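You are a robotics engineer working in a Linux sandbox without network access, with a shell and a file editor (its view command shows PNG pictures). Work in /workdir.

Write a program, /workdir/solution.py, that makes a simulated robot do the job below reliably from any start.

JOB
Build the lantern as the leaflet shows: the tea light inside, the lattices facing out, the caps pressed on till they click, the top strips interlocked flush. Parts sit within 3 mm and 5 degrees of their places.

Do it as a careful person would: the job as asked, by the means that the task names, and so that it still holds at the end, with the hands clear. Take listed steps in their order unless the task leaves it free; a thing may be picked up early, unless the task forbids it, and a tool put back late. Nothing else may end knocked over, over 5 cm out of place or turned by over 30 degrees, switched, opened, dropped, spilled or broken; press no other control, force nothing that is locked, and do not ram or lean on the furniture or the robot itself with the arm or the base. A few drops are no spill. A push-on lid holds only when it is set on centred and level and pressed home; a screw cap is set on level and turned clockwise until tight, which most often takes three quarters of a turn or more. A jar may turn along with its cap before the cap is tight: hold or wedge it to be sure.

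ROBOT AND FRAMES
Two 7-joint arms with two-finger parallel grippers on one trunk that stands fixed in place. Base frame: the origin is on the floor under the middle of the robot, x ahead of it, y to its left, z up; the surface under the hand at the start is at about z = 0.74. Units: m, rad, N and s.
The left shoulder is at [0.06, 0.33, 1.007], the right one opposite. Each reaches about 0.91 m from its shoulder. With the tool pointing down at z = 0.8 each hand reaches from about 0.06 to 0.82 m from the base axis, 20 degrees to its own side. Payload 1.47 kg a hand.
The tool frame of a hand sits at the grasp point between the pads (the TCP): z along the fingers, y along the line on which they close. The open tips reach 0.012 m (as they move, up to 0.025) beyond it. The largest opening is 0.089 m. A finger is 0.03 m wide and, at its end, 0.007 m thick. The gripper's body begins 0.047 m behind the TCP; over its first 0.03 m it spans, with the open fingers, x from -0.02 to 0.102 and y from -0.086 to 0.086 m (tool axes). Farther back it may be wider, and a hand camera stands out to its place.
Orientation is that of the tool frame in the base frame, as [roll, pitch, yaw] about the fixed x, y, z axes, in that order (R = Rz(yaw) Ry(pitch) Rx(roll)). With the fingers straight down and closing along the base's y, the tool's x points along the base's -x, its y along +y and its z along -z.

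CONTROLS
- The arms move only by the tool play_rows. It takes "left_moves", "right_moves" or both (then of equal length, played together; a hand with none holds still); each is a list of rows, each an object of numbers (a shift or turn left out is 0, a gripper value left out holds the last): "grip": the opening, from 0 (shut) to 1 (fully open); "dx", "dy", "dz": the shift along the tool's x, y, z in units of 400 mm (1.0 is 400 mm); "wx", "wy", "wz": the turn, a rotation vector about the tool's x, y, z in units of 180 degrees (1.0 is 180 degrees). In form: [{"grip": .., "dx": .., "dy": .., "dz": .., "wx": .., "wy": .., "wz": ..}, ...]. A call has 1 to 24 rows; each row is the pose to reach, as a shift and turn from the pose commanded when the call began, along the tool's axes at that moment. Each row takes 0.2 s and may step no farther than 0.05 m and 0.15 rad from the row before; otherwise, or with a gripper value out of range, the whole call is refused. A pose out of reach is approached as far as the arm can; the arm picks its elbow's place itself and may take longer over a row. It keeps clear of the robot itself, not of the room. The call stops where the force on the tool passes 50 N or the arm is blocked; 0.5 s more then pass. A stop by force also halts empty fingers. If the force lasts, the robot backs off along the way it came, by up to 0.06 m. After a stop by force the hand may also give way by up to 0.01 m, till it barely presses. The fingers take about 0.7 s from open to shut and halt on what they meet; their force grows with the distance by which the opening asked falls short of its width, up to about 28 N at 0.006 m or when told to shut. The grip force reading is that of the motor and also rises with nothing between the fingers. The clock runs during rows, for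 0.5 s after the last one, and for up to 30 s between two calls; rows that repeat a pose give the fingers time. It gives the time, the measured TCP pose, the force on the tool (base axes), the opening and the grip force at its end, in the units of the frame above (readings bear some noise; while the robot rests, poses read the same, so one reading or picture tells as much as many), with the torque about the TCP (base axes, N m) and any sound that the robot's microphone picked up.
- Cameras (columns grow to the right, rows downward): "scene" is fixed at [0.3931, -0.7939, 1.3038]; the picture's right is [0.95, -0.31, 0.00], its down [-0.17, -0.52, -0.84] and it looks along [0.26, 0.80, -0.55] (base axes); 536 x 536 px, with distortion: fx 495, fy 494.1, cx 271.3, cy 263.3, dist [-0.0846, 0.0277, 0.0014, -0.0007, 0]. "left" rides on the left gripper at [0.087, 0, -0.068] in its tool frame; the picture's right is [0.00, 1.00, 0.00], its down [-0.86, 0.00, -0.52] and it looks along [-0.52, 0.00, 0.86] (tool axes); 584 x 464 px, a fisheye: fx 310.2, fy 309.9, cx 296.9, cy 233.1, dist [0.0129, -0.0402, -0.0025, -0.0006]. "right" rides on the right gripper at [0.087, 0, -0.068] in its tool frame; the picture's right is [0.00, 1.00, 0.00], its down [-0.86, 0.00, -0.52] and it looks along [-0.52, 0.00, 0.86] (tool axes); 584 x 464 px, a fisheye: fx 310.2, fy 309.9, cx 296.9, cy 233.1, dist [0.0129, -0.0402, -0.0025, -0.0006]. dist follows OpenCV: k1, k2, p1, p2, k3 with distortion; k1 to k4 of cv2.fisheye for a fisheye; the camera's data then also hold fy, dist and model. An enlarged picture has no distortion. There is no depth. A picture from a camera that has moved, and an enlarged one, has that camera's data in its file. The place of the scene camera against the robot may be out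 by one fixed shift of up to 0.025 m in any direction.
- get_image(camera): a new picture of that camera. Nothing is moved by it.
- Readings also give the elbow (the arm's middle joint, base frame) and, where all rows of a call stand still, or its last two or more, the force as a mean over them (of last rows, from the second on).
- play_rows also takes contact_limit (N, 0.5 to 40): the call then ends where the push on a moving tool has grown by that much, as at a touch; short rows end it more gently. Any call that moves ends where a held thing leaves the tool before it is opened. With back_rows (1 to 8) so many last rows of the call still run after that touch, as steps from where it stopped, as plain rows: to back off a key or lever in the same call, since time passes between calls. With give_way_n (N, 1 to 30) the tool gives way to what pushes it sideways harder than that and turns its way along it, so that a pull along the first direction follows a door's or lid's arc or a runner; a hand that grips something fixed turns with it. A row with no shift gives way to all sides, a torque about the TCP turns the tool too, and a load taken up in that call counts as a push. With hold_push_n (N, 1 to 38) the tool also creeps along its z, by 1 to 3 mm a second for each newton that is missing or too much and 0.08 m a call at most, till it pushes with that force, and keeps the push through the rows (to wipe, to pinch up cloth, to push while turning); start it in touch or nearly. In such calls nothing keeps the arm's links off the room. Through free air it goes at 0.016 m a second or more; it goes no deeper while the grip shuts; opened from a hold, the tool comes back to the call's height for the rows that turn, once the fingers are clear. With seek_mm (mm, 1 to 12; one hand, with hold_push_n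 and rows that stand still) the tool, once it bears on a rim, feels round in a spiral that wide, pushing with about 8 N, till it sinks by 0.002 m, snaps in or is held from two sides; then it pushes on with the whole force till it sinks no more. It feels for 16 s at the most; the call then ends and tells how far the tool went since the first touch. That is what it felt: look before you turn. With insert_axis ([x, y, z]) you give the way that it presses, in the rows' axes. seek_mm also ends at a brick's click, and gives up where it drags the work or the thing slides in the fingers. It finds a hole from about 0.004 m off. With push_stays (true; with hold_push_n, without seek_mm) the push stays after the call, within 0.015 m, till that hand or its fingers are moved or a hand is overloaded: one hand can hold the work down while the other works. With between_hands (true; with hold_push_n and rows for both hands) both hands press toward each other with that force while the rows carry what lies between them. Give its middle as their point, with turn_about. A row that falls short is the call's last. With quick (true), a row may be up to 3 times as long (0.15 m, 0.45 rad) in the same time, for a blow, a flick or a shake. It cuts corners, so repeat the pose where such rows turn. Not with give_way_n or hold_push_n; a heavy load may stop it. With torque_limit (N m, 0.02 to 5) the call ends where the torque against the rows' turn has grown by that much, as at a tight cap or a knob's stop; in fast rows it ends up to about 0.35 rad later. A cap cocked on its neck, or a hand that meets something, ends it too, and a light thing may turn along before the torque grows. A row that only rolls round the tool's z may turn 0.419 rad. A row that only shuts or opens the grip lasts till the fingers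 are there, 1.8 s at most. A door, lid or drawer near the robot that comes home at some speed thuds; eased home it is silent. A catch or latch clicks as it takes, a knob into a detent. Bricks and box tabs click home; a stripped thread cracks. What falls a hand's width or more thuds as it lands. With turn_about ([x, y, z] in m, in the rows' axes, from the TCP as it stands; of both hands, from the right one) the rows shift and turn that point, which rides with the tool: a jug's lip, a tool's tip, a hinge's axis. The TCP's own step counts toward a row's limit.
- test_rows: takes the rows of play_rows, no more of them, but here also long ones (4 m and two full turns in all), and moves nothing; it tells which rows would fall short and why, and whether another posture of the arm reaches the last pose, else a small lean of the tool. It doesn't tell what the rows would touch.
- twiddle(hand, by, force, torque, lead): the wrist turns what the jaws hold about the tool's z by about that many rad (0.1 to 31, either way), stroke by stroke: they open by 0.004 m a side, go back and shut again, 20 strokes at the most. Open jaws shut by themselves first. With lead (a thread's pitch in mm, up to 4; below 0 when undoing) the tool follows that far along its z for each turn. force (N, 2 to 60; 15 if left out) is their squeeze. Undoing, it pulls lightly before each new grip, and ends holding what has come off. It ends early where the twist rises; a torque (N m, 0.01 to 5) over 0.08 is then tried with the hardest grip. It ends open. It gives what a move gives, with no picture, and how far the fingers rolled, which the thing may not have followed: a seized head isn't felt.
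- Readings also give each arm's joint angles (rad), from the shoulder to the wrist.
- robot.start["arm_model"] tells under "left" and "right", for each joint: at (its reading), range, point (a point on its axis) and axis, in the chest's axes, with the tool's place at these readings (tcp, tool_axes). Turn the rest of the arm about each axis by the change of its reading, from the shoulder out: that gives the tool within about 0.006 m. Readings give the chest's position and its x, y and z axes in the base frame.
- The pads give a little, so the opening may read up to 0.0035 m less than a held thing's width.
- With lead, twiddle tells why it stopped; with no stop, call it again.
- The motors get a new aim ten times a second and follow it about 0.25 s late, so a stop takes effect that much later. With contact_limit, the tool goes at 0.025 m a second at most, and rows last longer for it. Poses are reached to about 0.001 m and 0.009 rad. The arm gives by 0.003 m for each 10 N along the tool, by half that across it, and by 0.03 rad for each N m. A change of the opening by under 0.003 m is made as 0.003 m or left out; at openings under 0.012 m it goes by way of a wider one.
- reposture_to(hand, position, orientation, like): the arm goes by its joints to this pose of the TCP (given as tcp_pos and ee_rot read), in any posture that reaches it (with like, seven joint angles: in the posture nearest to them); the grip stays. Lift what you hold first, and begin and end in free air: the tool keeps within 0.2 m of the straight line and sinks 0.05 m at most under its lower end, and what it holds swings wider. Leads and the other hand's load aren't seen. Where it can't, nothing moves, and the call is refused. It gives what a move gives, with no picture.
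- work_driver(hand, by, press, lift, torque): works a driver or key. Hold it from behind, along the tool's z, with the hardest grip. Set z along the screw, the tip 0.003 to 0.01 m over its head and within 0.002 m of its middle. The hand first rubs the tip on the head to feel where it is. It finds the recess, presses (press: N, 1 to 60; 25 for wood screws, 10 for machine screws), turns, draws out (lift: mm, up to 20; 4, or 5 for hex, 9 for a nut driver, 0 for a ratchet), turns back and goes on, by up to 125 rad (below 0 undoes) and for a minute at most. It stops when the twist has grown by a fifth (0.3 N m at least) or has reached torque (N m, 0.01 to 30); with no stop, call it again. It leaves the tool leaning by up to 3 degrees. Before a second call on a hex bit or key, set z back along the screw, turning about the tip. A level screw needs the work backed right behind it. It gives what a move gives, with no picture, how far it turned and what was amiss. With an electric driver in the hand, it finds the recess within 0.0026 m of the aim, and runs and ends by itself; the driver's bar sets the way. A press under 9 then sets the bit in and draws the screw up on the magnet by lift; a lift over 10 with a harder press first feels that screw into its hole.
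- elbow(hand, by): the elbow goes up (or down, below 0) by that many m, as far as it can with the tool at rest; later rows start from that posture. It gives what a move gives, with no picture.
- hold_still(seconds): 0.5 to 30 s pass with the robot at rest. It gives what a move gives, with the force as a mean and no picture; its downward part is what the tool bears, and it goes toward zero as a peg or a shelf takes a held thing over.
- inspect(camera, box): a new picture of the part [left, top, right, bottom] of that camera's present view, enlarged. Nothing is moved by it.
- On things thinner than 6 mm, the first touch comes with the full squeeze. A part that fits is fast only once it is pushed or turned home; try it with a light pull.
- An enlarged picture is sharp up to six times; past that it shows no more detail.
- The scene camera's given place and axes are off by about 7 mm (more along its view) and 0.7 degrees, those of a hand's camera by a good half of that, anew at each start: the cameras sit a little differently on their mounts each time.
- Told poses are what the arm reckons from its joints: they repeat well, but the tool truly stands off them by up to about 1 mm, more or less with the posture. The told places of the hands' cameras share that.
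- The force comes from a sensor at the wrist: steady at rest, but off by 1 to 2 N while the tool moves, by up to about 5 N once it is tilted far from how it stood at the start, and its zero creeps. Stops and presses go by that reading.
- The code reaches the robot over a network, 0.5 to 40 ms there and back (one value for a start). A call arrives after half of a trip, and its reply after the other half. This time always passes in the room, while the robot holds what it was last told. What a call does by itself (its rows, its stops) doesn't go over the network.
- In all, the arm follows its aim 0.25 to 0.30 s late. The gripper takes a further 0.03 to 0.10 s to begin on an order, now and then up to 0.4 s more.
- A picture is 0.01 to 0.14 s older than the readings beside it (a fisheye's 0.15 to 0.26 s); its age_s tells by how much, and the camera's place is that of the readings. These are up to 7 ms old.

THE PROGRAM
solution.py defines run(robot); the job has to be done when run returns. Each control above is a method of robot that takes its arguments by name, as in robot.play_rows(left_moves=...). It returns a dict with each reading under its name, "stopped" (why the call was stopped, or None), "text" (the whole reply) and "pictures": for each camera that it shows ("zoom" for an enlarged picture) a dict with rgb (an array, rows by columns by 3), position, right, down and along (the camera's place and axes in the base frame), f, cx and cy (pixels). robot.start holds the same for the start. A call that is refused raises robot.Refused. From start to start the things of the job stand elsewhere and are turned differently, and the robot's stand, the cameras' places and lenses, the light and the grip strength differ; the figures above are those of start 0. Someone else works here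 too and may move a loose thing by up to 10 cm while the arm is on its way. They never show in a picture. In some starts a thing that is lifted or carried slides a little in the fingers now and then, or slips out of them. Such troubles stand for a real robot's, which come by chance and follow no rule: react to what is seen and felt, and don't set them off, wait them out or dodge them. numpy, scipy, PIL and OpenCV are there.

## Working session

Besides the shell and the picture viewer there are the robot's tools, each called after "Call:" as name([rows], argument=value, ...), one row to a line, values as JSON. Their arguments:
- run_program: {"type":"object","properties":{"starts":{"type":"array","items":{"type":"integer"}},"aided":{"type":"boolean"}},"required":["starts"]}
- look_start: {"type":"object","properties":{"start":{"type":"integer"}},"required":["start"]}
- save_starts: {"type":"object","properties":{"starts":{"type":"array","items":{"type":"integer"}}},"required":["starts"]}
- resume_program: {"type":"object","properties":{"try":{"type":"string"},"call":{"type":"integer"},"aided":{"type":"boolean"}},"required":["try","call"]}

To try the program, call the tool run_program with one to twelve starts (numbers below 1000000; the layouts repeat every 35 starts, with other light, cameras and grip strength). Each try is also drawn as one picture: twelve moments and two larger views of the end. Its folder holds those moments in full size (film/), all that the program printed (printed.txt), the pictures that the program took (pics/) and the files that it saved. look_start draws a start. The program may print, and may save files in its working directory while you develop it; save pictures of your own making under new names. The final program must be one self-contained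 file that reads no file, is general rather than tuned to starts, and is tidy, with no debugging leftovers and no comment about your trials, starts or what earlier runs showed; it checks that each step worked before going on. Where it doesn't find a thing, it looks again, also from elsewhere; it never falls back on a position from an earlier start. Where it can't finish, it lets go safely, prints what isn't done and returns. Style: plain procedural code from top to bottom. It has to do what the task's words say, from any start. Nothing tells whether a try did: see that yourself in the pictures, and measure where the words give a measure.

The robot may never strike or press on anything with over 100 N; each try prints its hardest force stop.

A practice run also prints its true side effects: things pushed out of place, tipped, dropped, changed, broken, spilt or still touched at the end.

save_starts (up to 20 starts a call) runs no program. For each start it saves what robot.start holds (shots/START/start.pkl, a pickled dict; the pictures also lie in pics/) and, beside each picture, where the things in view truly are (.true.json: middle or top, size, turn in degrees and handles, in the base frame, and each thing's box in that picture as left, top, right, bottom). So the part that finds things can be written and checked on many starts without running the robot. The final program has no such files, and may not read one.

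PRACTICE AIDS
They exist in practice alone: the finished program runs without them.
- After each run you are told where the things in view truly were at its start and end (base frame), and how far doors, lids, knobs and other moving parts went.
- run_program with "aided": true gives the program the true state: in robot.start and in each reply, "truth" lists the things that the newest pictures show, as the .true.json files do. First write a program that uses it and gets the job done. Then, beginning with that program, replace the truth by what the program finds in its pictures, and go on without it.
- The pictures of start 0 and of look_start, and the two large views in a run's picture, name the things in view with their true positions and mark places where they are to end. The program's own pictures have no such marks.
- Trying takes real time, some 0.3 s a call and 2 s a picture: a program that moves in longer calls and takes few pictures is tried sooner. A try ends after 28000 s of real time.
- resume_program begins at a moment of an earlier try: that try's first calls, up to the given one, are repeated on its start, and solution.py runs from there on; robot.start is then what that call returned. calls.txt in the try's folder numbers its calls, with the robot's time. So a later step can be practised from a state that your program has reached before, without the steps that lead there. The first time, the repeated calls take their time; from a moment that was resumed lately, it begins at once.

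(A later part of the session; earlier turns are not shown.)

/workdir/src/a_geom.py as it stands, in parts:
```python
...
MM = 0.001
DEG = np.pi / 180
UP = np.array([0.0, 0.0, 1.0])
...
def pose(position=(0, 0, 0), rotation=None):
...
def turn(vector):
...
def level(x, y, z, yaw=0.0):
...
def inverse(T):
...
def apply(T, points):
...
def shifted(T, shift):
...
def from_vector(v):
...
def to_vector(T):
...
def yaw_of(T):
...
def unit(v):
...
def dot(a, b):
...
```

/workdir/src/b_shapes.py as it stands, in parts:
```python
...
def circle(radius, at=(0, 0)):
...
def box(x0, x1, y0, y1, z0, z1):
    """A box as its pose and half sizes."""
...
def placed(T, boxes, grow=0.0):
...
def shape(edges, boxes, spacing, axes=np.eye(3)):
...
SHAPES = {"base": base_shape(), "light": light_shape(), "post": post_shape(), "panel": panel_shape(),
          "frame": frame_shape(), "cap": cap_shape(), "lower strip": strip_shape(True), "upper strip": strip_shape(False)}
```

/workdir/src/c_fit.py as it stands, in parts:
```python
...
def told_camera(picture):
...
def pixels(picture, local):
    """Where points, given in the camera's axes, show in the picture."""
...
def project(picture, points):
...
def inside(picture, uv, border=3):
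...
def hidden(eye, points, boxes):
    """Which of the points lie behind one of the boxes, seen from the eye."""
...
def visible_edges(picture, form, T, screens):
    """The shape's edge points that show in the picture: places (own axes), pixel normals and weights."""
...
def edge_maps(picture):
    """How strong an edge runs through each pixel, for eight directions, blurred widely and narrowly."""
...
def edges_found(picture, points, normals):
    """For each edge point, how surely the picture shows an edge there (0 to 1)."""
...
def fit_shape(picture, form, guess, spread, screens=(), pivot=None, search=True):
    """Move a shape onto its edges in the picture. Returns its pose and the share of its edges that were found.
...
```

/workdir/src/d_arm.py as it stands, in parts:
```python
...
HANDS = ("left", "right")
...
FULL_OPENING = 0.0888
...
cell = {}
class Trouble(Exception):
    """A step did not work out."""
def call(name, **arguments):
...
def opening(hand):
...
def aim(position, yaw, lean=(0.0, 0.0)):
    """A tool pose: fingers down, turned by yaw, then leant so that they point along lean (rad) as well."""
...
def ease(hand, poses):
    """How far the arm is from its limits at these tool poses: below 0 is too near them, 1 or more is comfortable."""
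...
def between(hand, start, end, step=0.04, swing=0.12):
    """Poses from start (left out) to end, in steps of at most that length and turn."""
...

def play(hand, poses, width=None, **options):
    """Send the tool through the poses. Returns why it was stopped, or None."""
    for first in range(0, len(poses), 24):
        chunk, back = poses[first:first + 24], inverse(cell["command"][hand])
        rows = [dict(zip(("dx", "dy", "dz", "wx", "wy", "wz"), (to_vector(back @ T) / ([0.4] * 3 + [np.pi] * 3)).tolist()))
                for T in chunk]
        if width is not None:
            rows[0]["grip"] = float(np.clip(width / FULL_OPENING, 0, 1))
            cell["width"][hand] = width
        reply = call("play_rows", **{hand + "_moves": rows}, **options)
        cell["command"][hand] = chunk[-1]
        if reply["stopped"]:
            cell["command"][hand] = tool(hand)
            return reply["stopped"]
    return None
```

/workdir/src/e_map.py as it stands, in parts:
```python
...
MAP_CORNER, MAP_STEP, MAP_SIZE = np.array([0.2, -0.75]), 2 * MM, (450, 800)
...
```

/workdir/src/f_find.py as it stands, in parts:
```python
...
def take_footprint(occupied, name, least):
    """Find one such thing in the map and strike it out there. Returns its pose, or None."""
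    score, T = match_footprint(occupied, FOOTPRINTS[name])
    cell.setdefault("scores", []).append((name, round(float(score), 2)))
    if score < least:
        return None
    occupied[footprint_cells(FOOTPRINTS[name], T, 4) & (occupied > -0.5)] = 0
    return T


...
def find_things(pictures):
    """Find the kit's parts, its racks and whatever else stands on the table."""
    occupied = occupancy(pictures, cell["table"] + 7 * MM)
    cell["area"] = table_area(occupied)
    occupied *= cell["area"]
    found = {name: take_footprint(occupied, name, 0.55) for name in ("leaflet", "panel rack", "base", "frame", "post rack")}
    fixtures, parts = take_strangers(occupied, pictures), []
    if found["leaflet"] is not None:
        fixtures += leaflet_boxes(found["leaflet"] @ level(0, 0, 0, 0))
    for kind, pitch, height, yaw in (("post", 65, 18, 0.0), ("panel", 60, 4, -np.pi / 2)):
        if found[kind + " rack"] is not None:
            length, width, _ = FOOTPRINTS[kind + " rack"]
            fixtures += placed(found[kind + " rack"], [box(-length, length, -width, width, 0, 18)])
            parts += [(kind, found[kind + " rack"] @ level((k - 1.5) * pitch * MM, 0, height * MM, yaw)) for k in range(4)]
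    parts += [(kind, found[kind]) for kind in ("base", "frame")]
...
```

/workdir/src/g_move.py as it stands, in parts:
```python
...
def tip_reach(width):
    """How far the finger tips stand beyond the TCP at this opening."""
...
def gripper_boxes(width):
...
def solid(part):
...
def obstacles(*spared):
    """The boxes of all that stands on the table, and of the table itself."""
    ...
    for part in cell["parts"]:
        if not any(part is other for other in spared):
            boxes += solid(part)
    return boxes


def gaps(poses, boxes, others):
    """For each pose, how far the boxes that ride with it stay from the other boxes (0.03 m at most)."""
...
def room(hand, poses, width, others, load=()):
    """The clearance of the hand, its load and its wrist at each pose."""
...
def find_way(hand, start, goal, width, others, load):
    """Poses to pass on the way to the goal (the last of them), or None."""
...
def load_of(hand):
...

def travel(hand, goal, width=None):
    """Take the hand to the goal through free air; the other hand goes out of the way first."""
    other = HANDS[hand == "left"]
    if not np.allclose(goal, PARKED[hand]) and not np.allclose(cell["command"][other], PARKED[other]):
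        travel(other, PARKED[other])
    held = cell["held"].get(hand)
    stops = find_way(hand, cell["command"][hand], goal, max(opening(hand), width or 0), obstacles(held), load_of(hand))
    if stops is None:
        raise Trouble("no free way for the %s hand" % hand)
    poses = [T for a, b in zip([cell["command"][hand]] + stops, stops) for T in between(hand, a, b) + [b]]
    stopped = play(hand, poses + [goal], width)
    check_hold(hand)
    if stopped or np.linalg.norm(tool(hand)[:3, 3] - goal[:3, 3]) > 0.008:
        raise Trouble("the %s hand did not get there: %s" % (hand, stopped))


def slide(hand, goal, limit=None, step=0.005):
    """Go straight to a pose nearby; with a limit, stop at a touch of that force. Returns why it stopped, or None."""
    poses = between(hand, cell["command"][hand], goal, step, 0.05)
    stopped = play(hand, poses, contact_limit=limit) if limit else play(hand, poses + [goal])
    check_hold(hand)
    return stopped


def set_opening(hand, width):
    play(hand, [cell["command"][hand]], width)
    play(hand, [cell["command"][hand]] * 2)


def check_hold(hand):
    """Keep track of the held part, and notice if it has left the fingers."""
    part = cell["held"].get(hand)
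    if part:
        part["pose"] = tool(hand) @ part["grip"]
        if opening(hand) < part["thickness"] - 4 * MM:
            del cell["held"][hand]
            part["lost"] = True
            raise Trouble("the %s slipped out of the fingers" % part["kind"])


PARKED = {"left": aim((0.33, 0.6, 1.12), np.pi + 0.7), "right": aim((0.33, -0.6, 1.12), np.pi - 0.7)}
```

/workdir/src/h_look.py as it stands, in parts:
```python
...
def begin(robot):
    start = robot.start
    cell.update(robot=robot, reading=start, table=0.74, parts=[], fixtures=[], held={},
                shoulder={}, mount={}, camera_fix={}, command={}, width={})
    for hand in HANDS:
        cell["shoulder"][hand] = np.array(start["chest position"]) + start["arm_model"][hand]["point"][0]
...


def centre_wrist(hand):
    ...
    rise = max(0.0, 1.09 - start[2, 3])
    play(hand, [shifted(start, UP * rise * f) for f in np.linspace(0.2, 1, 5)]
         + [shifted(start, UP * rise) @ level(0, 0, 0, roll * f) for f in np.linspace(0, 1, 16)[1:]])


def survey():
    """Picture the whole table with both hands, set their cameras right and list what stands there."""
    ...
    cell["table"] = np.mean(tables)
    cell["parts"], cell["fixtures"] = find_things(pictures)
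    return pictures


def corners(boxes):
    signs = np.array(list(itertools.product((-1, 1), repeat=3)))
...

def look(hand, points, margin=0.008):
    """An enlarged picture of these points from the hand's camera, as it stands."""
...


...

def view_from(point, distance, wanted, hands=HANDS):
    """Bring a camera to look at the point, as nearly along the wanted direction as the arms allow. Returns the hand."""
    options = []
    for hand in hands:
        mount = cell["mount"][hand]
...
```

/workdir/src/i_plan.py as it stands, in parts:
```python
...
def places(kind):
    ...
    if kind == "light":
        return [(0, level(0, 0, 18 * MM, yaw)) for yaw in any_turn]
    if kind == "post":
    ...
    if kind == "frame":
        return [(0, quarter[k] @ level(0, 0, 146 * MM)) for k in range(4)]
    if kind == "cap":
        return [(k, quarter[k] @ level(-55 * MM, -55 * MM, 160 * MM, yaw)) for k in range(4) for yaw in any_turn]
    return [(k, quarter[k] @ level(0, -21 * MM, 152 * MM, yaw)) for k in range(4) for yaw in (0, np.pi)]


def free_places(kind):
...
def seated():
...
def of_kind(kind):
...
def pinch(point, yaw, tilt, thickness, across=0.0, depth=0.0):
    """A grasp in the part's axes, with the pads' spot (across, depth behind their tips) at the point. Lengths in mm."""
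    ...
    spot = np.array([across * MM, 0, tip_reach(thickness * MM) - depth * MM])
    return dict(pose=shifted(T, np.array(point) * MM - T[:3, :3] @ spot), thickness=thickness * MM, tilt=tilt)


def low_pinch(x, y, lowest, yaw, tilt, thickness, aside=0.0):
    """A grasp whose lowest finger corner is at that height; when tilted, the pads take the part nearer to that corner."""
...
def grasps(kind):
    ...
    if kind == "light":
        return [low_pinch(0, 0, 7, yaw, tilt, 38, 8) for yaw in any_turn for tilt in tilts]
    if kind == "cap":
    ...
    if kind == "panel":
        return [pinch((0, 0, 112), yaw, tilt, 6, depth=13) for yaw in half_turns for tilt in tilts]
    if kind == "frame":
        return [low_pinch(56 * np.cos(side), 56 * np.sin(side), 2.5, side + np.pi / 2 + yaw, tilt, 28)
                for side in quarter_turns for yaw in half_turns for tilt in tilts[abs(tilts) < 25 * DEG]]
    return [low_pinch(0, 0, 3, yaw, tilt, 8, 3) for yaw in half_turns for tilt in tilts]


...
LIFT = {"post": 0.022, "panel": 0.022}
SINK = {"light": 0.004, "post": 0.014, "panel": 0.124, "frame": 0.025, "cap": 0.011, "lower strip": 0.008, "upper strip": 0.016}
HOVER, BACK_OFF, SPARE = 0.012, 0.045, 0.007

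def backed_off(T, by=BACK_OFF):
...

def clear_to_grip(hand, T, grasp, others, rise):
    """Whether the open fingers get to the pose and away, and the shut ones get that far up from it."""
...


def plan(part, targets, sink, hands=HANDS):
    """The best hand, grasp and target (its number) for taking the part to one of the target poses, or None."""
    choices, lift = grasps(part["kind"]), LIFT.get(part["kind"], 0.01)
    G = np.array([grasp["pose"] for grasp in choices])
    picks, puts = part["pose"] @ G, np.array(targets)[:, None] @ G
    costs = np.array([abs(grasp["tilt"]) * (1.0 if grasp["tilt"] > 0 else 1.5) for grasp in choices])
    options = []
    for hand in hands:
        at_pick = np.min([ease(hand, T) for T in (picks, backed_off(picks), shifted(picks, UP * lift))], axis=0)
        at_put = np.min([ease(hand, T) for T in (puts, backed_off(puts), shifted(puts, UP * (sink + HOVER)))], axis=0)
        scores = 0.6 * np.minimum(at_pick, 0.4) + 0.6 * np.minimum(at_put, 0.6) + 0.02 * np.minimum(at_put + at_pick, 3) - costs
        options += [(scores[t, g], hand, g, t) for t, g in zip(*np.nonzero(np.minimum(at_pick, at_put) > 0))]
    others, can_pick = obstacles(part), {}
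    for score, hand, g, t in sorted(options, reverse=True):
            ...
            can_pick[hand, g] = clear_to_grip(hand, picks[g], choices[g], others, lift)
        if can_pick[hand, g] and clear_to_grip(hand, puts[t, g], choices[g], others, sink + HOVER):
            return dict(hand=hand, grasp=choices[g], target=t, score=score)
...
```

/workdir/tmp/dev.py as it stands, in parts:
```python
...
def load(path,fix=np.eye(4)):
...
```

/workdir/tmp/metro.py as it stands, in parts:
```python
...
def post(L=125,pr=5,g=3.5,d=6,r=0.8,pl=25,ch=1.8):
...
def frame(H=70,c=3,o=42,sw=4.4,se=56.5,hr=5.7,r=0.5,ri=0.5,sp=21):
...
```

```bash
cd /workdir; python3 - <<'E'
s=open('src/d_arm.py').read()
a=s.index('def play(')
s=s[:a]+'''def play(hand, poses, width=None, **options):
    """Send the tool through the poses and keep track of its commanded pose. Returns why it was stopped, or None."""
    for first in range(0, len(poses), 24):
        chunk, start = poses[first:first + 24], cell["command"][hand]
        steps = [to_vector(inverse(start) @ T) / ([0.4] * 3 + [np.pi] * 3) for T in chunk]
        rows = [dict(zip(("dx", "dy", "dz", "wx", "wy", "wz"), step.tolist())) for step in steps]
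        if width is not None:
            rows[0]["grip"] = float(np.clip(width / FULL_OPENING, 0, 1))
        stopped = call("play_rows", **{hand + "_moves": rows}, **options)["stopped"]
        cell["command"][hand] = chunk[-1]
        if stopped:
            way = unit(chunk[-1][:3, 3] - start[:3, 3])
            on_line = shifted(start, way * dot(tool(hand)[:3, 3] - start[:3, 3], way))
            cell["command"][hand] = on_line if options else tool(hand)
            return stopped
    return None
'''
open('src/d_arm.py','w').write(s)

s=open('src/g_move.py').read()
a=s.index('def travel(')
s=s[:a]+'''def travel(hand, goal, width=None):
    """Take the hand to the goal through free air; the other hand goes out of the way first."""
    other = HANDS[hand == "left"]
    if goal is not PARKED[hand] and np.linalg.norm(tool(other) - PARKED[other]) > 0.1:
        travel(other, PARKED[other])
    start, held = cell["command"][hand], cell["held"].get(hand)
    stops = find_way(hand, start, goal, max(opening(hand), width or 0), obstacles(held), load_of(hand))
    if stops is None:
        raise Trouble("no free way for the %s hand" % hand)
    stopped = play(hand, [T for a, b in zip([start] + stops, stops) for T in between(hand, a, b) + [b]], width)
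    miss = to_vector(inverse(cell["command"][hand]) @ tool(hand))
    astray = np.linalg.norm(miss[:3]) > 0.008 or np.linalg.norm(miss[3:]) > 0.04
    cell["command"][hand] = cell["command"][hand] @ from_vector(miss * (1 if astray else 0.4))
    check_hold(hand)
    if stopped or astray:
        raise Trouble("the %s hand did not get there (%s)" % (hand, stopped))


def nudge(hand, change):
    """Move the hand a little, by a shift and turn in the base frame."""
    goal = change @ cell["command"][hand]
    play(hand, between(hand, cell["command"][hand], goal, 0.012, 0.05) + [goal])
    check_hold(hand)


def feel(hand, shift, force):
    """Go straight on by the shift, slowly, and stop at a touch of that force. Returns whether there was one."""
    count = int(np.linalg.norm(shift) / 0.005) + 1
    stopped = play(hand, [shifted(cell["command"][hand], shift * (k + 1) / count) for k in range(count)], contact_limit=force)
    check_hold(hand)
    return bool(stopped)


def set_opening(hand, width):
    play(hand, [cell["command"][hand]], width)


def check_hold(hand):
    """Keep track of the held part, and notice if it has left the fingers."""
    part = cell["held"].get(hand)
    if part:
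        part["pose"] = tool(hand) @ part["grip"]
        if opening(hand) < part["thickness"] - 4 * MM or "held" in (cell["reading"]["stopped"] or ""):
            del cell["held"][hand]
            part["lost"] = True
            raise Trouble("the %s is not in the fingers" % part["kind"])


PARKED = {"left": aim((0.33, 0.6, 1.12), np.pi + 0.7), "right": aim((0.33, -0.6, 1.12), np.pi - 0.7)}
'''
s=s.replace('''        if not any(part is other for other in spared):''','''        if not part.get("lost") and not any(part is other for other in spared):''')
open('src/g_move.py','w').write(s)

s=open('src/f_find.py').read()
s=s.replace('''    cell.setdefault("scores", []).append((name, round(float(score), 2)))\n''','')
s=s.replace('found["leaflet"] @ level(0, 0, 0, 0)','found["leaflet"]').replace('("post", 65, 18, 0.0)','("post", 65, 17, 0.0)').replace('width, 0, 18)]','width, 0, 17)]')
open('src/f_find.py','w').write(s)

s=open('src/h_look.py').read()
s=s.replace('shoulder={}, mount={}, camera_fix={}, command={}, width={})','shoulder={}, mount={}, camera_fix={}, command={}, lens=start["pictures"])')
s=s.replace('''    cell["parts"], cell["fixtures"] = find_things(pictures)
    return pictures
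''','''    cell["parts"], cell["fixtures"] = find_things(pictures)
    for part in of_kind("post") + of_kind("lower strip"):
        tell_side(part, pictures)
    tell_lattices(of_kind("panel"), pictures)
''')
a=s.index('def look('); b=s.index('def view_from(')
s=s[:a]+'''def look(hand, points):
    """A picture from the hand's camera as it stands, enlarged as far as these points allow."""
    lens = cell["lens"][hand]
    told, fix = tool(hand) @ cell["mount"][hand], cell["camera_fix"][hand]
    local = apply(inverse(told @ fix), points)
    uv, size = pixels(lens, local), np.array(lens["rgb"].shape[1::-1])
    spare = np.minimum(lens["f"] * 0.01 / np.linalg.norm(local, axis=1)[:, None], 30)
    low, high = np.maximum((uv - spare).min(axis=0), 0), np.minimum((uv + spare).max(axis=0), size)
    half = max((high - low).max() / 2, 70)
    if half > 200:
        picture = call("get_image", camera=hand)["pictures"][hand]
    else:
        middle = np.clip((low + high) / 2, half, size - half)
        picture = call("inspect", camera=hand, box=np.r_[middle - half, middle + half].astype(int).tolist())["pictures"]["zoom"]
    told[:3, 3] = picture["position"]
    picture["camera"] = told @ fix @ inverse(told) @ told_camera(picture)
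    picture["tool"] = told @ inverse(cell["mount"][hand])
    hand_boxes = gripper_boxes(opening(hand))
    picture["screens"] = placed(picture["tool"], hand_boxes[:1] + hand_boxes[6:], 0.8 * MM)
    return picture


def screens_for(picture, *parts):
    """All that may hide some of these parts."""
    near = [other for other in cell["parts"] if not other.get("lost") and not any(other is part for part in parts)
            and np.linalg.norm(other["pose"][:2, 3] - parts[0]["pose"][:2, 3]) < 0.25]
    return picture.get("screens", []) + [B for other in near for B in solid(other)] + cell["fixtures"]


def best_fit(picture, form, guess, spread, screens, pivot=None):
    """Fit a shape near the guess, and search ever more widely as long as it matches badly. Returns its pose and match."""
    T, match = fit_shape(picture, form, guess, spread, screens, pivot, search=False)
    for scale, good in ((1, 0.97), (2.5, 0.8)):
        if match < good:
            other, other_match = fit_shape(picture, form, guess, scale * np.array(spread), screens, pivot)
            if other_match > match + 0.02 * scale:
                T, match = other, other_match
    trace(picture, form, screens, guess, T, match, pivot)
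    return T, match


def trace(*a):
    pass


def tell_side(part, pictures):
    """Weigh up which way a post's grooves or a strip's notches face. Returns whether that changed the belief."""
    if part["kind"] == "post":
        choices = [("post", level(0, 0, 0, k * np.pi / 2)) for k in range(4)]
    elif part["kind"].endswith("strip"):
        choices = [(kind, np.eye(4)) for kind in sorted(("lower strip", "upper strip"), key=lambda kind: kind != part["kind"])]
    else:
        return False
    middle = corners(solid(part)).mean(0)
    showing = [picture for picture in pictures if inside(picture, project(picture, middle), 60)]
    votes = part.get("votes", np.zeros(len(choices)))
    for picture in sorted(showing, key=lambda picture: np.linalg.norm(picture["camera"][:3, 3] - middle))[:6]:
        screens = screens_for(picture, part)
        T, _ = fit_shape(picture, SHAPES[part["kind"]], part["pose"], (1.5, 1.5, 0.5, 0.2, 0.2, 1), screens, search=False)
        for k, (kind, spin) in enumerate(choices):
            tried, _ = fit_shape(picture, SHAPES[kind], T @ spin, (0.7, 0.7, 0.3, 0.1, 0.1, 0.3), screens, search=False)
            points, normals, weights = visible_edges(picture, SHAPES[kind], tried, screens)
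            if len(points):
                votes[k] += (edges_found(picture, apply(tried, points), normals) - 0.6) @ weights
    best = int(np.argmax(votes))
    part.update(kind=choices[best][0], pose=part["pose"] @ choices[best][1], votes=np.roll(votes, -best))
    print("  side", part["kind"], best, part["votes"])
    return best > 0


def tell_lattices(panels, pictures):
    """Find which side of each panel has the lattice: it is full of edges, and the paper side is smooth."""
    def roughness(picture, panel, side):
        points = apply(panel["pose"], np.array([(x, 3.2 * side, z) for x in range(-36, 37, 6) for z in range(24, 112, 6)]) * MM)
        eye, uv = picture["camera"][:3, 3], project(picture, points)
        shown = inside(picture, uv) & (unit(eye - points) @ panel["pose"][:3, 1] * side > 0.3)
        column, row = uv[shown & ~hidden(eye, points, screens_for(picture, panel))].astype(int).T
        return edge_maps(picture)[1][:, row, column].sum(0)

    fronts, backs = ([np.concatenate([roughness(picture, panel, side) for picture in pictures]) for panel in panels] for side in (-1, 1))
    middling = np.mean([np.concatenate(faces).mean() for faces in (fronts, backs) if sum(map(len, faces))] or [0])
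    for panel, front, back in zip(panels, fronts, backs):
        print("  lattice", round((front - middling).sum() - (back - middling).sum()))
        if (front - middling).sum() < (back - middling).sum():
            panel["pose"] = panel["pose"] @ level(0, 0, 0, np.pi)


'''+s[b:]
open('src/h_look.py','w').write(s)

s=open('src/i_plan.py').read()
def rep(a,b):
    global s
    assert a in s,a
    s=s.replace(a,b)
rep('level(0, 0, 18 * MM, yaw)','level(0, 0, 16 * MM, yaw)');rep('146 * MM','147 * MM');rep('160 * MM','161 * MM');rep('152 * MM','153 * MM')
rep('low_pinch(0, 0, 7, yaw, tilt, 38, 8)','low_pinch(0, 0, 9, yaw, tilt, 38, 8)')
rep('''    return dict(pose=shifted(T, np.array(point) * MM - T[:3, :3] @ spot), thickness=thickness * MM, tilt=tilt)
''','''    T = shifted(T, np.array(point) * MM - T[:3, :3] @ spot)
    return dict(pose=T, closing=T, thickness=thickness * MM, cost=tilt if tilt > 0 else -1.5 * tilt)


def askew(grasp, height, angle):
    """The grasp begun with the hand rolled about the part's x axis, for more reach; the part tips to match as the fingers shut."""
    closing = pose(UP * height * MM, turn((angle, 0, 0))) @ pose(-UP * height * MM) @ grasp["pose"]
    return dict(grasp, closing=closing, cost=grasp["cost"] + 0.4 + abs(angle))
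''')
rep('''        return [pinch((0, 0, 112), yaw, tilt, 6, depth=13) for yaw in half_turns for tilt in tilts]
''','''        square = [pinch((0, 0, 112), yaw, tilt, 6, depth=13) for yaw in half_turns for tilt in tilts]
        return square + [askew(grasp, 112, angle * DEG) for grasp in square for angle in (-3, 3)]
''')
rep('''    return [low_pinch(0, 0, 3, yaw, tilt, 8, 3) for yaw in half_turns for tilt in tilts]
''','''    return ([low_pinch(0, 0, 3, yaw, tilt, 8, 3) for yaw in half_turns for tilt in tilts]
            + [askew(low_pinch(0, 0, 3 + abs(angle) / 4, yaw, tilt, 8, 3), 9, angle * DEG)
               for yaw in half_turns for tilt in tilts for angle in (-25, -12, 12, 25)])
''')
rep('''SINK = {"light": 0.004, "post": 0.014, "panel": 0.124, "frame": 0.025, "cap": 0.011, "lower strip": 0.008, "upper strip": 0.016}
HOVER, BACK_OFF, SPARE = 0.012, 0.045, 0.007''','''SINK = {"light": 0.006, "post": 0.013, "panel": 0.125, "frame": 0.025, "cap": 0.011, "lower strip": 0.008, "upper strip": 0.016}
HOVER, BACK_OFF, SPARE = 0.012, 0.04, 0.007


def approach_height(kind):
    """How high over its place a part arrives; a panel has to clear the posts' pins as well."""
    return SINK[kind] + HOVER + (0.023 if kind == "panel" else 0)''')
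rep('def plan(part, targets, sink, hands=HANDS):','def plan(part, targets, rise, others=None):')
rep('''    G = np.array([grasp["pose"] for grasp in choices])
    picks, puts = part["pose"] @ G, np.array(targets)[:, None] @ G
    costs = np.array([abs(grasp["tilt"]) * (1.0 if grasp["tilt"] > 0 else 1.5) for grasp in choices])
''','''    picks = part["pose"] @ np.array([grasp["closing"] for grasp in choices])
    puts = np.array(targets)[:, None] @ np.array([grasp["pose"] for grasp in choices])
    costs = np.array([grasp["cost"] for grasp in choices])
''')
rep('for hand in hands:','for hand in HANDS:');rep('UP * (sink + HOVER)','UP * rise');rep('others, sink + HOVER)','others, rise)')
rep('others, can_pick = obstacles(part), {}','others, can_pick = others or obstacles(part), {}')
open('src/i_plan.py','w').write(s)
E
cat > src/j_work.py <<'E'


# ---------------------------------------------------------------- picking and placing

ROUND = ("light", "cap")
SMALL = ("light", "cap", "lower strip", "upper strip")


def the_base():
    return of_kind("base")[0]


def levelled(T, like):
    """T with the height and slope of the pose like: only its shift and turn on the table are kept."""
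    return pose(np.r_[T[:2, 3], like[2, 3]], turn(UP * yaw_of(T @ inverse(like))) @ like[:3, :3])


def lantern_shape(members):
    """The parts as one shape, in the base's axes."""
    forms, seats = [SHAPES[part["kind"]] for part in members], [part.get("seat", np.eye(4)) for part in members]
    whole = {"boxes": [B for form, seat in zip(forms, seats) for B in placed(seat, form["boxes"])],
             "points": np.concatenate([apply(seat, form["points"]) for form, seat in zip(forms, seats)])}
    for name in ("tangents", "normals_a", "normals_b"):
        whole[name] = np.concatenate([form[name] @ seat[:3, :3].T for form, seat in zip(forms, seats)])
    for name in ("rounding", "weights"):
        whole[name] = np.concatenate([form[name] for form in forms])
    return whole


def move_lantern(T):
    the_base()["pose"] = T
    for part in seated():
        part["pose"] = T @ part["seat"]


def locate_lantern(picture):
    """Fit the base with all that is seated on it. Returns its pose as this picture shows it."""
    members = [the_base()] + seated()
    T, match = best_fit(picture, lantern_shape(members), the_base()["pose"], (2.5, 2.5, 1.2, 0.15, 0.15, 1),
                        screens_for(picture, *members))
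    if match < 0.6:
        the_base()["lost"] = True
        raise Trouble("the lantern is not where it was")
    move_lantern(levelled(T, pose(UP * cell["table"])))
    return T


def locate_place(picture, kind, seat):
    """Where a place in the lantern is in this picture: by the whole lantern first, then by the parts that form it."""
    T = locate_lantern(picture)
    if kind == "panel":
        members = [post for post in of_kind("post") if np.linalg.norm(post["seat"][:2, 3] - seat[:2, 3]) < 0.06]
    elif kind == "cap" or kind.endswith("strip"):
        members = [part for part in seated() if part["kind"] in ("frame", "lower strip")]
    else:
        return T @ seat
    mouth = T @ shifted(seat, UP * SINK[kind])
    finer, match = fit_shape(picture, lantern_shape(members), T, (0.8, 0.8, 0.6, 0.15, 0.15, 0.4),
                             screens_for(picture, *members), mouth, search=False)
    trace(picture, lantern_shape(members), screens_for(picture, *members), T, finer, match, mouth)
    return (finer if match > 0.6 else T) @ seat


def locate_held(picture, hand):
    """Find how the part really sits between the fingers."""
    part = cell["held"][hand]
    pads = picture["tool"] @ pose((0, 0, tip_reach(part["thickness"]) - 0.008))
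    T, match = best_fit(picture, SHAPES[part["kind"]], picture["tool"] @ part["grip"], (1.8, 0.8, 1.8, 0.4, 1.0, 0.4),
                        screens_for(picture, part), pads)
    if match > 0.5:
        part["grip"] = inverse(picture["tool"]) @ T
    part["pose"] = picture["tool"] @ part["grip"]


def pick(hand, part, grasp):
    """Look at the part from just above it, grip it and lift it free. Returns False if it has to be planned anew."""
    travel(hand, backed_off(part["pose"] @ grasp["closing"]), grasp["thickness"] + 2 * SPARE)
    picture = look(hand, corners(solid(part)))
    T, match = best_fit(picture, SHAPES[part["kind"]], part["pose"], (2.5, 2.5, 0.7, 0.2, 0.2, 0.01 if part["kind"] in ROUND else 1.5),
                        screens_for(picture, part))
    if match < 0.6:
        part["lost"] = True
        raise Trouble("the %s is not where it was" % part["kind"])
    part["pose"] = levelled(T, part["pose"])
    if tell_side(part, [picture]):
        return False
    goal = pose(T[:3, 3], part["pose"][:3, :3]) @ grasp["closing"]
    nudge(hand, backed_off(goal, 0.03) @ inverse(picture["tool"]))
    if feel(hand, 0.03 * goal[:3, 2], 5):
        short = dot(goal[:3, 3] - tool(hand)[:3, 3], goal[:3, 2])
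        print("  touched", short * 1000)
        nudge(hand, pose(-goal[:3, 2] * (0.002 if short < 0.004 else BACK_OFF)))
        if short >= 0.004:
            raise Trouble("the fingers met something over the %s" % part["kind"])
    set_opening(hand, 0)
    print("  width", opening(hand), cell["reading"][hand + "_contact_force"], cell["reading"][hand + "_finger_force"],
          to_vector(inverse(goal) @ tool(hand)) * 1000)
    part.update(grip=inverse(grasp["pose"]), thickness=grasp["thickness"], origin=part["pose"])
    cell["held"][hand] = part
    check_hold(hand)
    if opening(hand) > grasp["thickness"] + 3 * MM or feel(hand, UP * LIFT.get(part["kind"], 0.01), 10):
        let_go(hand)
        part["lost"] = True
        raise Trouble("the %s did not come up as it should" % part["kind"])
    return True


def let_go(hand):
    """Open the fingers and draw them back."""
    cell["held"].pop(hand, None)
    set_opening(hand, opening(hand) + 2 * SPARE)
    nudge(hand, pose(-BACK_OFF * tool(hand)[:3, 2]))


# What has to be in the picture round a place, beside the part that is held over it.
VIEW = {"light": box(-60, 60, -60, 60, 0, 6), "post": box(-35, 35, -35, 35, -10, 0), "panel": box(-68, 68, -30, 30, 100, 150),
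        "frame": box(-70, 70, -70, 70, 0, 25), "cap": box(-30, 30, -30, 30, 0, 11),
        "lower strip": box(-72, 72, -30, 30, 0, 8), "upper strip": box(-72, 72, -30, 30, 0, 8)}


def align(hand, seat, rise, tolerance):
    """Bring the held part over its place by pictures that show both. Returns the height at which the tool seats it."""
    part = cell["held"][hand]
    for _ in range(4):
        picture = look(hand, corners(solid(part) + placed(the_base()["pose"] @ seat, [VIEW[part["kind"]]])))
        target = shifted(locate_place(picture, part["kind"], seat), UP * rise)
        locate_held(picture, hand)
        if part["kind"] in ROUND:
            target = target @ level(0, 0, 0, yaw_of(inverse(target) @ part["pose"]))
        shift = target[:3, 3] - part["pose"][:3, 3]
        crooked = np.linalg.norm(to_vector(inverse(part["pose"]) @ target)[3:]) > (1.5 if part["kind"] in ROUND else 0.6) * DEG
        print("  align", to_vector(inverse(part["pose"]) @ target) * 1000)
        floor = tool(hand)[2, 3] + shift[2] - rise
        if np.linalg.norm(shift[:2]) < tolerance and not crooked:
            nudge(hand, pose(shift * (0.7, 0.7, 1)))
            break
        nudge(hand, target @ inverse(part["pose"]) if crooked else pose(shift))
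    return floor


def insert(hand, seat):
    """Lower the held part into its place; where it lands on a rim, lift it, look again and try once more."""
    part = cell["held"][hand]
    kind = part["kind"]
    travel(hand, shifted(the_base()["pose"] @ seat, UP * approach_height(kind)) @ inverse(part["grip"]))
    if kind == "panel":
        align(hand, seat, approach_height(kind), 0.003)
        feel(hand, UP * (SINK[kind] + HOVER / 2 - approach_height(kind)), 3)
    for attempt in range(5):
        floor = align(hand, seat, SINK[kind] + HOVER * (0.5 if kind == "panel" else 0.8), 0.001)
        top = tool(hand)[2, 3]
        for force in (3.5, 7):
            feel(hand, UP * (floor - 0.004 - tool(hand)[2, 3]), force)
            print("  down", force, round((tool(hand)[2, 3] - floor) * 1000, 1), cell["reading"][hand + "_contact_force"])
            if tool(hand)[2, 3] - floor < (0.0045 if kind == "cap" else 0.0025):
                return
        feel(hand, UP * (top - tool(hand)[2, 3]), 12)
    raise Trouble("the %s does not go into its place" % kind)


def check_seat(hand, part, seat):
    """See, with the hand drawn back, whether the part that was let go sits in its place."""
    part["pose"] = the_base()["pose"] @ seat
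    picture = look(hand, corners(solid(part) + placed(part["pose"], [VIEW[part["kind"]]])))
    target = locate_place(picture, part["kind"], seat)
    T, match = best_fit(picture, SHAPES[part["kind"]], target, (0.8, 0.8, 2, 0.6, 0.6, 0.01 if part["kind"] in ROUND else 0.6),
                        screens_for(picture, part))
    error = to_vector(inverse(target) @ T)
    print("  seat", round(match, 2), error / ([MM] * 3 + [DEG] * 3))
    part["pose"] = T
    if match < 0.55:
        part["lost"] = True
    if match < 0.55 or np.linalg.norm(error[:3]) > (0.006 if part["kind"] == "cap" else 0.0035) or np.linalg.norm(error[3:]) > 4 * DEG:
        raise Trouble("the %s does not sit in its place" % part["kind"])


def on_table(points, margin):
    """Which points lie over the table top, at least that far from its edge."""
    depth = ndimage.distance_transform_edt(np.pad(cell["area"], 1))[1:-1, 1:-1] * MAP_STEP
    cells = np.clip(np.round((points[..., :2] - MAP_CORNER) / MAP_STEP).astype(int), 0, np.array(MAP_SIZE) - 1)
    return depth[cells[..., 0], cells[..., 1]] > margin


def lantern_room(T):
    """The room that the finished lantern takes up."""
    return placed(T, [box(-74, 74, -74, 74, 0, 182)])


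def free_spots(part, keep_clear):
    """Poses on the open table for a small part, the ones that suit both hands first."""
    yaws = [0.0] if part["kind"] in ROUND else np.arange(4) * np.pi / 4
    spots = np.array([level(x, y, cell["table"], yaw) for x in np.arange(0.3, 0.72, 0.02) for y in np.arange(-0.35, 0.5, 0.02) for yaw in yaws])
    reach = np.max([np.linalg.norm(spots[:, :2, 3] - cell["shoulder"][hand][:2], axis=1) for hand in HANDS], axis=0)
    outline_points = corners(SHAPES[part["kind"]]["boxes"])
    fine = on_table(outline_points @ spots[:, :3, :3].transpose(0, 2, 1) + spots[:, None, :3, 3], 0.012).all(axis=1)
    fine &= gaps(spots, placed(np.eye(4), SHAPES[part["kind"]]["boxes"]), obstacles(part)[1:]) > 0.026
    fine &= gaps(spots, placed(np.eye(4), SHAPES[part["kind"]]["boxes"], 0.025), keep_clear) > 0.025
    return spots[fine][np.argsort(reach[fine])]


def set_down(hand, spot):
    part = cell["held"][hand]
    travel(hand, shifted(spot, UP * HOVER) @ inverse(part["grip"]))
    feel(hand, -UP * (HOVER + 0.006), 3)
    landed = levelled(part["pose"], spot)
    let_go(hand)
    part["pose"] = landed


def set_aside(part, keep_clear=(), onward=None):
    """Put a small part down in the open: out of the way, or where onward(part) says that it can be taken on from."""
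    turns = np.arange(12) * np.pi / 6 if part["kind"] in ROUND else (0, np.pi)
    options = []
    for spot in free_spots(part, list(keep_clear) + lantern_room(the_base()["pose"]))[:150]:
        targets = [spot @ level(0, 0, 0, yaw) for yaw in turns]
        first = plan(part, targets, HOVER)
        then = first and (onward(dict(part, pose=spot), obstacles(part)) if onward else dict(score=0))
        if then:
            options.append((first["score"] + then["score"], len(options), first, targets[first["target"]]))
        if len(options) == 8:
            break
    if not options:
        raise Trouble("no way to move the %s" % part["kind"])
    _, _, chosen, spot = max(options)
    print("aside", part["kind"], chosen["hand"], round(chosen["grasp"]["cost"], 2), part["pose"][:2, 3], spot[:2, 3])
    if pick(chosen["hand"], part, chosen["grasp"]):
        set_down(chosen["hand"], spot)


def fit_next(kind):
    """Take one part of this kind, the farthest first, and put it into a free place."""
    part = max((part for part in of_kind(kind) if "seat" not in part), key=lambda part: part["pose"][0, 3], default=None)
    if part is None:
        raise Trouble("no %s was found" % kind)
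    free = free_places(kind)

    def onward(part, others=None):
        return plan(part, [the_base()["pose"] @ seat for _, seat in free], approach_height(kind), others)

    chosen = onward(part)
    if chosen is None:
        if kind not in SMALL:
            raise Trouble("the %s is out of reach" % kind)
        return set_aside(part, onward=onward)
    hand, (name, seat) = chosen["hand"], free[chosen["target"]]
    print(kind, hand, round(chosen["grasp"]["cost"], 2), name)
    if pick(hand, part, chosen["grasp"]):
        insert(hand, seat)
        let_go(hand)
        check_seat(hand, part, seat)
        part.update(place=name, seat=seat, pose=the_base()["pose"] @ seat)


# ---------------------------------------------------------------- work with the shut fingers

def poke_pose(points, leans, spared=()):
    """A hand and its pose for bringing the shut finger tips down to the first point and along the others; least lean first."""
    options = []
    for hand, lean, yaw in itertools.product(HANDS, leans, np.arange(24) * np.pi / 12):
        T = pinch((0, 0, 15 * np.sin(lean)), yaw, lean, 0)["pose"]
        poses = np.array([shifted(T, point + UP * up) for point in points for up in (0, BACK_OFF)])
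        comfort = ease(hand, poses).min()
        if comfort > 0.05:
            options.append((lean - 0.3 * min(comfort, 0.5) + 0.03 * np.linalg.norm(poses[0] - tool(hand)), hand, poses))
    for _, hand, poses in sorted(options, key=lambda option: option[0]):
        if room(hand, poses, 0.01, obstacles(*spared)).min() > 0.004:
            return hand, poses[0]
    raise Trouble("no hand gets there")


def press_cap(cap):
    """Press a cap down on its pin with the finger tips until it clicks."""
    crown = cap["seat"] @ pose(UP * 0.019)
    hand, T = poke_pose([(the_base()["pose"] @ crown)[:3, 3]], [0.0, 0.1, 0.2], [cap])
    travel(hand, shifted(T, UP * 0.025), 0)
    expected = the_base()["pose"] @ crown
    picture = look(hand, corners(placed(cap["pose"], [box(-40, 40, -40, 40, 0, 20)])))
    seen = locate_place(picture, "cap", crown)
    nudge(hand, pose(T[:3, 3] + seen[:3, 3] - expected[:3, 3] + UP * 0.012 - picture["tool"][:3, 3]))
    floor = tool(hand)[2, 3] - 0.012
    for force in (15, 28, 40):
        feel(hand, UP * (floor - 0.003 - force * 0.0004 - tool(hand)[2, 3]), force)
        print("  press", force, round((tool(hand)[2, 3] - floor) * 1000, 1), cell["reading"][hand + "_contact_force"],
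              [line[:60] for line in cell["reading"]["text"].split("\n") if not line.startswith(("left", "right", "chest", "time"))])
        cap["clicked"] = "click" in cell["reading"]["text"]
        if cap["clicked"]:
            break
    nudge(hand, pose(UP * 0.03))


def in_the_way(start, site):
    """The small parts that lie in the base's path or too near its new site."""
    path = [shifted(start, f * (site - start)[:3, 3]) for f in np.linspace(0, 1, 9)]
    return [part for part in cell["parts"] if part["kind"] in SMALL and "seat" not in part and (
        gaps(path, SHAPES["base"]["boxes"], solid(part)).min() < (0.012 if np.any(site != start) else 0)
        or part["kind"] != "light" and gaps([site], placed(np.eye(4), SHAPES["base"]["boxes"], 0.02), solid(part))[0] < 0.02)]


def choose_site():
    """Where the base is best put so that the hands reach all round it; it stays if that is good enough."""
    start = the_base()["pose"]
    firm = cell["fixtures"] + [B for part in cell["parts"] if part["kind"] not in SMALL + ("base",) for B in solid(part)]
    needed = min(0.012, gaps([start], SHAPES["base"]["boxes"], firm)[0] - 0.001)
    shifts = np.array([(x, y, 0) for x in range(-32, 11) for y in range(-10, 11)]) * 0.01
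    sites = shifted(np.broadcast_to(start, (len(shifts), 4, 4)), shifts)
    left, right = (np.linalg.norm(sites[:, :2, 3] - cell["shoulder"][hand][:2], axis=1) for hand in HANDS)
    length = np.linalg.norm(shifts, axis=1)
    costs = 40 * np.maximum(left - 0.565, 0) + np.clip((right - 0.64) / 0.08, 0, 1) + length + 0.25 * (length > 0)
    costs += 10 * ~on_table(corners(solid(the_base())) + shifts[:, None], 0.015).all(axis=1) * (length > 0)
    best, best_cost = start, np.inf
    for k in np.argsort(costs):
        if costs[k] >= best_cost:
            break
        clear = gaps([shifted(start, f * shifts[k]) for f in np.linspace(0, 1, 9)], SHAPES["base"]["boxes"], firm)
        if clear.min() > needed and (clear[-1] > 0.018 or length[k] == 0):
            cost = costs[k] + 0.25 * len(in_the_way(start, sites[k]))
            if cost < best_cost:
                best, best_cost = sites[k], cost
    return best


def set_base():
    """Clear the ground round the base and slide it within easy reach, by the finger tips in its recess."""
    base, site = the_base(), choose_site()
    shift = (site - base["pose"])[:3, 3]
    print("site", base["pose"][:2, 3], site[:2, 3])
    for part in in_the_way(base["pose"], site):
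        set_aside(part, [B for f in np.linspace(0, 1, 5) for B in lantern_room(shifted(base["pose"], f * shift))])
    if not shift.any():
        return
    recess = base["pose"][:3, 3] + UP * 0.016
    hand, T = poke_pose([recess + f * shift for f in np.linspace(0, 1, 5)], [0.0, 0.15, 0.3, 0.45], [base])
    travel(hand, shifted(T, UP * BACK_OFF), 0)
    picture = look(hand, corners(solid(base)))
    seen = locate_lantern(picture)[:3, 3] + UP * 0.016
    nudge(hand, pose(T[:3, 3] + seen - recess + UP * 0.015 - picture["tool"][:3, 3]))
    floor = tool(hand)[2, 3] - 0.015
    feel(hand, -UP * 0.02, 3)
    print("  recess", hand, round((tool(hand)[2, 3] - floor) * 1000, 1), T[:3, 2])
    if tool(hand)[2, 3] - floor < 0.0035:
        nudge(hand, pose(UP * 0.001))
        start = tool(hand)[:3, 3]
        shift = (site - base["pose"])[:3, 3]
        blocked = feel(hand, shift + 0.004 * unit(shift), 12)
        print("  dragged", blocked, cell["reading"][hand + "_contact_force"])
        feel(hand, -0.003 * unit(shift), 5)
        move_lantern(shifted(base["pose"], (tool(hand)[:3, 3] - start) * (1, 1, 0)))
    nudge(hand, pose(UP * BACK_OFF))
    locate_lantern(look(hand, corners(solid(base))))
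    if np.linalg.norm(base["pose"][:2, 3] - site[:2, 3]) > 0.02:
        raise Trouble("the base did not come along")
E
cat > tmp/x_main.py <<'E'

import pickle, time as _t
def snap(name):
    pickle.dump({k: v for k, v in cell.items() if k not in ("robot", "reading")}, open("snap_%04d.pkl" % len(LOG), "wb"))
    print("== call", len(LOG), name, "t=%.0f" % cell["reading"]["time_s"], "wall=%.0f" % (_t.time() - _T0))
_T0 = _t.time()
def run(robot):
    begin(robot)
    survey()
    try:
        snap("base"); set_base()
        for kind in SINK:
            while free_places(kind):
                snap(kind); fit_next(kind)
            if kind == "cap":
                for cap in of_kind("cap"): snap("press"); press_cap(cap)
        _b.print("DONE")
    except Trouble as t:
        print("TROUBLE", t, cell["reading"]["text"][-300:]); _b.print("TROUBLE", t)
        snap("trouble")
        for h in HANDS: call("get_image", camera=h)
        return
    for h in HANDS: travel(h, PARKED[h])
E
cat > tmp/x_trace.py <<'E'

from PIL import Image as _Image
_N = [0]
def trace(picture, form, screens, guess, T, match, pivot):
    kind = next((k for k, v in SHAPES.items() if v is form), "lantern")
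    pv = guess if pivot is None else pivot
    d = to_vector(inverse(pv) @ T @ inverse(guess) @ pv) / ([MM] * 3 + [DEG] * 3)
    if "n" not in picture:
        _N[0] += 1; picture["n"] = _N[0]; picture["k"] = 0
        picture["im"] = np.clip(picture["rgb"] * 1.3, 0, 255).astype(np.uint8)
    print("    #%d %s m=%.2f" % (picture["n"], kind.replace(" ", "_"), match), d)
    p, n, w = visible_edges(picture, form, T, screens)
    col = [(255, 0, 0), (0, 255, 255), (255, 255, 0), (255, 0, 255), (0, 255, 0)][picture["k"] % 5]; picture["k"] += 1
    for u in (project(picture, apply(T, p)) if len(p) else []):
        cv2.circle(picture["im"], (int(u[0] * 16), int(u[1] * 16)), 12, col, -1, cv2.LINE_AA, 4)
    _Image.fromarray(picture["im"]).save("ov_%03d.jpg" % picture["n"], quality=88)
    FITS.append(dict(n=picture["n"], kind=kind, guess=guess, T=T, match=match, pivot=pivot, screens=screens))
    if picture["n"] not in PICS:
        PICS[picture["n"]] = {k: v for k, v in picture.items() if k not in ("im", "edge_maps", "tints", "rgb")}
        PICS[picture["n"]]["png"] = cv2.imencode(".jpg", picture["rgb"], [cv2.IMWRITE_JPEG_QUALITY, 96])[1]
FITS, PICS = [], {}
import builtins as _b
_LOGF = open("trace.txt", "w")
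def print(*a):
    _b.print(*a, file=_LOGF, flush=True)
_run0 = run
def run(robot):
    import pickle
    try: _run0(robot)
    finally:
        pickle.dump((FITS, PICS), open("fits.pkl", "wb"))
        print("WALL", {k: round(v) for k, v in WALL.items()})
E
cat > tmp/x_log.py <<'E'

import pickle, time as _time
LOG, WALL = [], {}
class Spy:
    def __init__(self, robot): self._r = robot; self.start = robot.start; self.Refused = robot.Refused
    def __getattr__(self, name):
        def f(**a):
            t = _time.time(); r = getattr(self._r, name)(**a); WALL[name] = WALL.get(name, 0) + _time.time() - t
            q = {k: v for k, v in r.items() if k != 'pictures'}
            LOG.append((name, a, q)); return r
        return f
_run = run
def run(robot):
    np.set_printoptions(precision=2, suppress=True, linewidth=170)
    try: _run(Spy(robot))
    finally: pickle.dump(LOG, open('log.pkl', 'wb'))
E
cat > tmp/t9.py <<'E'
exec(open('tmp/dev.py').read())
import copy
W=pickle.load(open('tmp/worlds.pkl','rb'))
cell['shoulder']={'left':np.array([.06,.33,1.007]),'right':np.array([.06,-.33,1.007])}
cell['held']={}
def tool(h): return PARKED[h]
def pick(hand,part,grasp):
    part['grip']=inverse(grasp['pose']); cell['held'][hand]=part; part['at']=shifted(part['pose']@grasp['closing'],UP*LIFT.get(part['kind'],.01))
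    way(hand,PARKED[hand],backed_off(part['pose']@grasp['closing']),grasp['thickness']+.014,None); out.append(f"{part['kind'][:2]}{hand[0].upper()}{grasp['cost']/DEG:.0f}"); part['thickness']=grasp['thickness']; return True
def way(hand,a,b,w,held):
    if find_way(hand,a,b,w,obstacles(held),load_of(hand) if held else []) is None: out.append('NOWAY')
def set_down(hand,spot):
    p=cell['held'][hand]; way(hand,p['at'],shifted(spot,UP*HOVER)@inverse(p['grip']),p['thickness'],p); cell['held'].pop(hand); p['pose']=spot; out[-1]+='>'
def insert(hand,seat):
    p=cell['held'][hand]; way(hand,p['at'],shifted(the_base()['pose']@seat,UP*approach_height(p['kind']))@inverse(p['grip']),p['thickness'],p)
def let_go(hand): cell['held'].pop(hand)
def check_seat(*a): pass
_p=print
def print(*a): pass
for s in W:
    cell['parts'],cell['fixtures'],cell['table'],cell['area']=copy.deepcopy(W[s])
    for k,p in enumerate(of_kind('strip')+of_kind('lower strip')): p['kind']=('lower strip','upper strip')[k%2]
    for p,y in zip(of_kind('post'),(180,90,90,180)): p['pose']=p['pose']@level(0,0,0,y*DEG)
    base=the_base(); out=[]; t0=time.time(); site=choose_site(); sh=(site-base['pose'])[:3,3]; out.append(f"{base['pose'][:2,3]}{sh[:2]}")
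    try:
        for part in in_the_way(base["pose"], site): set_aside(part, [B for f in np.linspace(0, 1, 5) for B in lantern_room(shifted(base["pose"], f * sh))])
        if sh.any():
            h,T=poke_pose([base['pose'][:3,3]+UP*.016 + f * sh for f in np.linspace(0, 1, 5)], [0.0, 0.15, 0.3, 0.45], [base]); out.append(f"drag{h[0]}{np.arccos(-T[2,2])/DEG:.0f}")
        base['pose']=site
        for kind in SINK:
            while free_places(kind): fit_next(kind)
    except Trouble as e: out.append(str(e))
    _p(s,' '.join(out),round(time.time()-t0,1))
E
python3 tmp/t9.py
```

```text
0 [0.62 0.08][-0.07  0.01] dragl0 liL-0 poR-0 poR-0 poL-0 poL-0 paL-0 paL-0 paL-0 paL-0 frL-0 caR-0 caR-0 caL-0 caL-0 loR30 loR-0 upR-0 upR-0 2.9
2 [0.46 0.18][0. 0.] liL-0 poL-0 poL-0 poL-0 poL-0 paL-0 paL-0 paL-0 paL-0 frL-0 caL20 caR-0 caL-0 caL-0 loR30 loL-0 upR20> upL-0 upL-0 4.5
3 [0.55 0.04][0. 0.] liL-0 poR-0 poR-0 poL-0 poL-0 paL-0 paL-0 paL-0 paL-0 frL-0 caR-0 caR-0 caR-0 caL-0 loR-0 loR-0 upR-0 upL-0 2.6
4 [0.67 0.14][-0.16 -0.02] loL-0> dragl0 liR-0 poR10 poR-0 poL-0 poL-0 paL-0 paL-0 paL-0 paL-0 frL-0 caR40 caR-0 caL-0 caL-0 loR-0 loL-0 upR-0 upL-0 3.8
5 [0.71 0.1 ][-0.16 -0.03] liR-0> dragl0 liR-0 poR10 poR-0 poL20 poL-0 paL-0 paL-0 paL-0 paL-0 frL-0 caR10 caL-0 caL-0 caL-0 loR-0 loR-0 upR10> upR-0 upL-0 4.2
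7 [0.71 0.15][-0.19 -0.04] liL-0> loR10> caR-0> dragl0 liL-0 poR10 poR-0 poL-0 poL-0 paL-0 paL-0 paL-0 paL-0 frL-0 caR-0 caR-0 caR-0 caL-0 loR35 loL-0 upR-0 upR-0 5.1
11 [0.47 0.16][0. 0.] liR-0 poR-0 poL-0 poL-0 poL-0 paL-0 paL-0 paL-0 paL-0 frL-0 caR10 caR-0 caL-0 caL-0 loR-0 loL-0 upR-0 upR-0 2.9
13 [0.62 0.12][-0.11  0.  ] dragl0 liL-0 poR-0 poL-0 poR-0 poL-0 paL-0 paL-0 paL-0 paL-0 frL-0 caR30 caR-0 caL-0 caL-0 loR-0 loR-0 upR-0 upR-0 2.9
21 [0.68 0.03][-0.14  0.02] liL-0> dragl0 liL-0 poR10 poR-0 poR-0 poL-0 paL-0 paL-0 paL-0 paL-0 frL-0 caR30 caR10 caR20 caR10 loR-0 loR-0 upR-0 upR-0 3.3
26 [0.62 0.25][-0.17 -0.05] caL-0> caR-0> dragl0 liL-0 poL-0 poL-0 poL-0 poL-0 paL-0 paL-0 paL-0 paL-0 frL-0 caR-0 caL-0 caL-0 caL-0 loL-0 loR-0 upL30> upL-0 upL-0 4.5
28 [0.53 0.08][0. 0.] upR-0> liL-0 poR-0 poR-0 poL-0 poL-0 paL-0 paL-0 paL-0 paL-0 frL-0 caR-0 caL-0 caR-0 caL-0 loR-0 loL-0 upR-0 upL-0 3.2
34 [0.73 0.14][-0.15 -0.01] upL-0> dragl0 liL-0 poR20 poR10 poL-0 poL-0 paL-0 paL-0 paL-0 paL-0 frL-0 caR30 caR-0 caR20 caL20 loR10 loL-0 upR-0 upL-0 4.2
```

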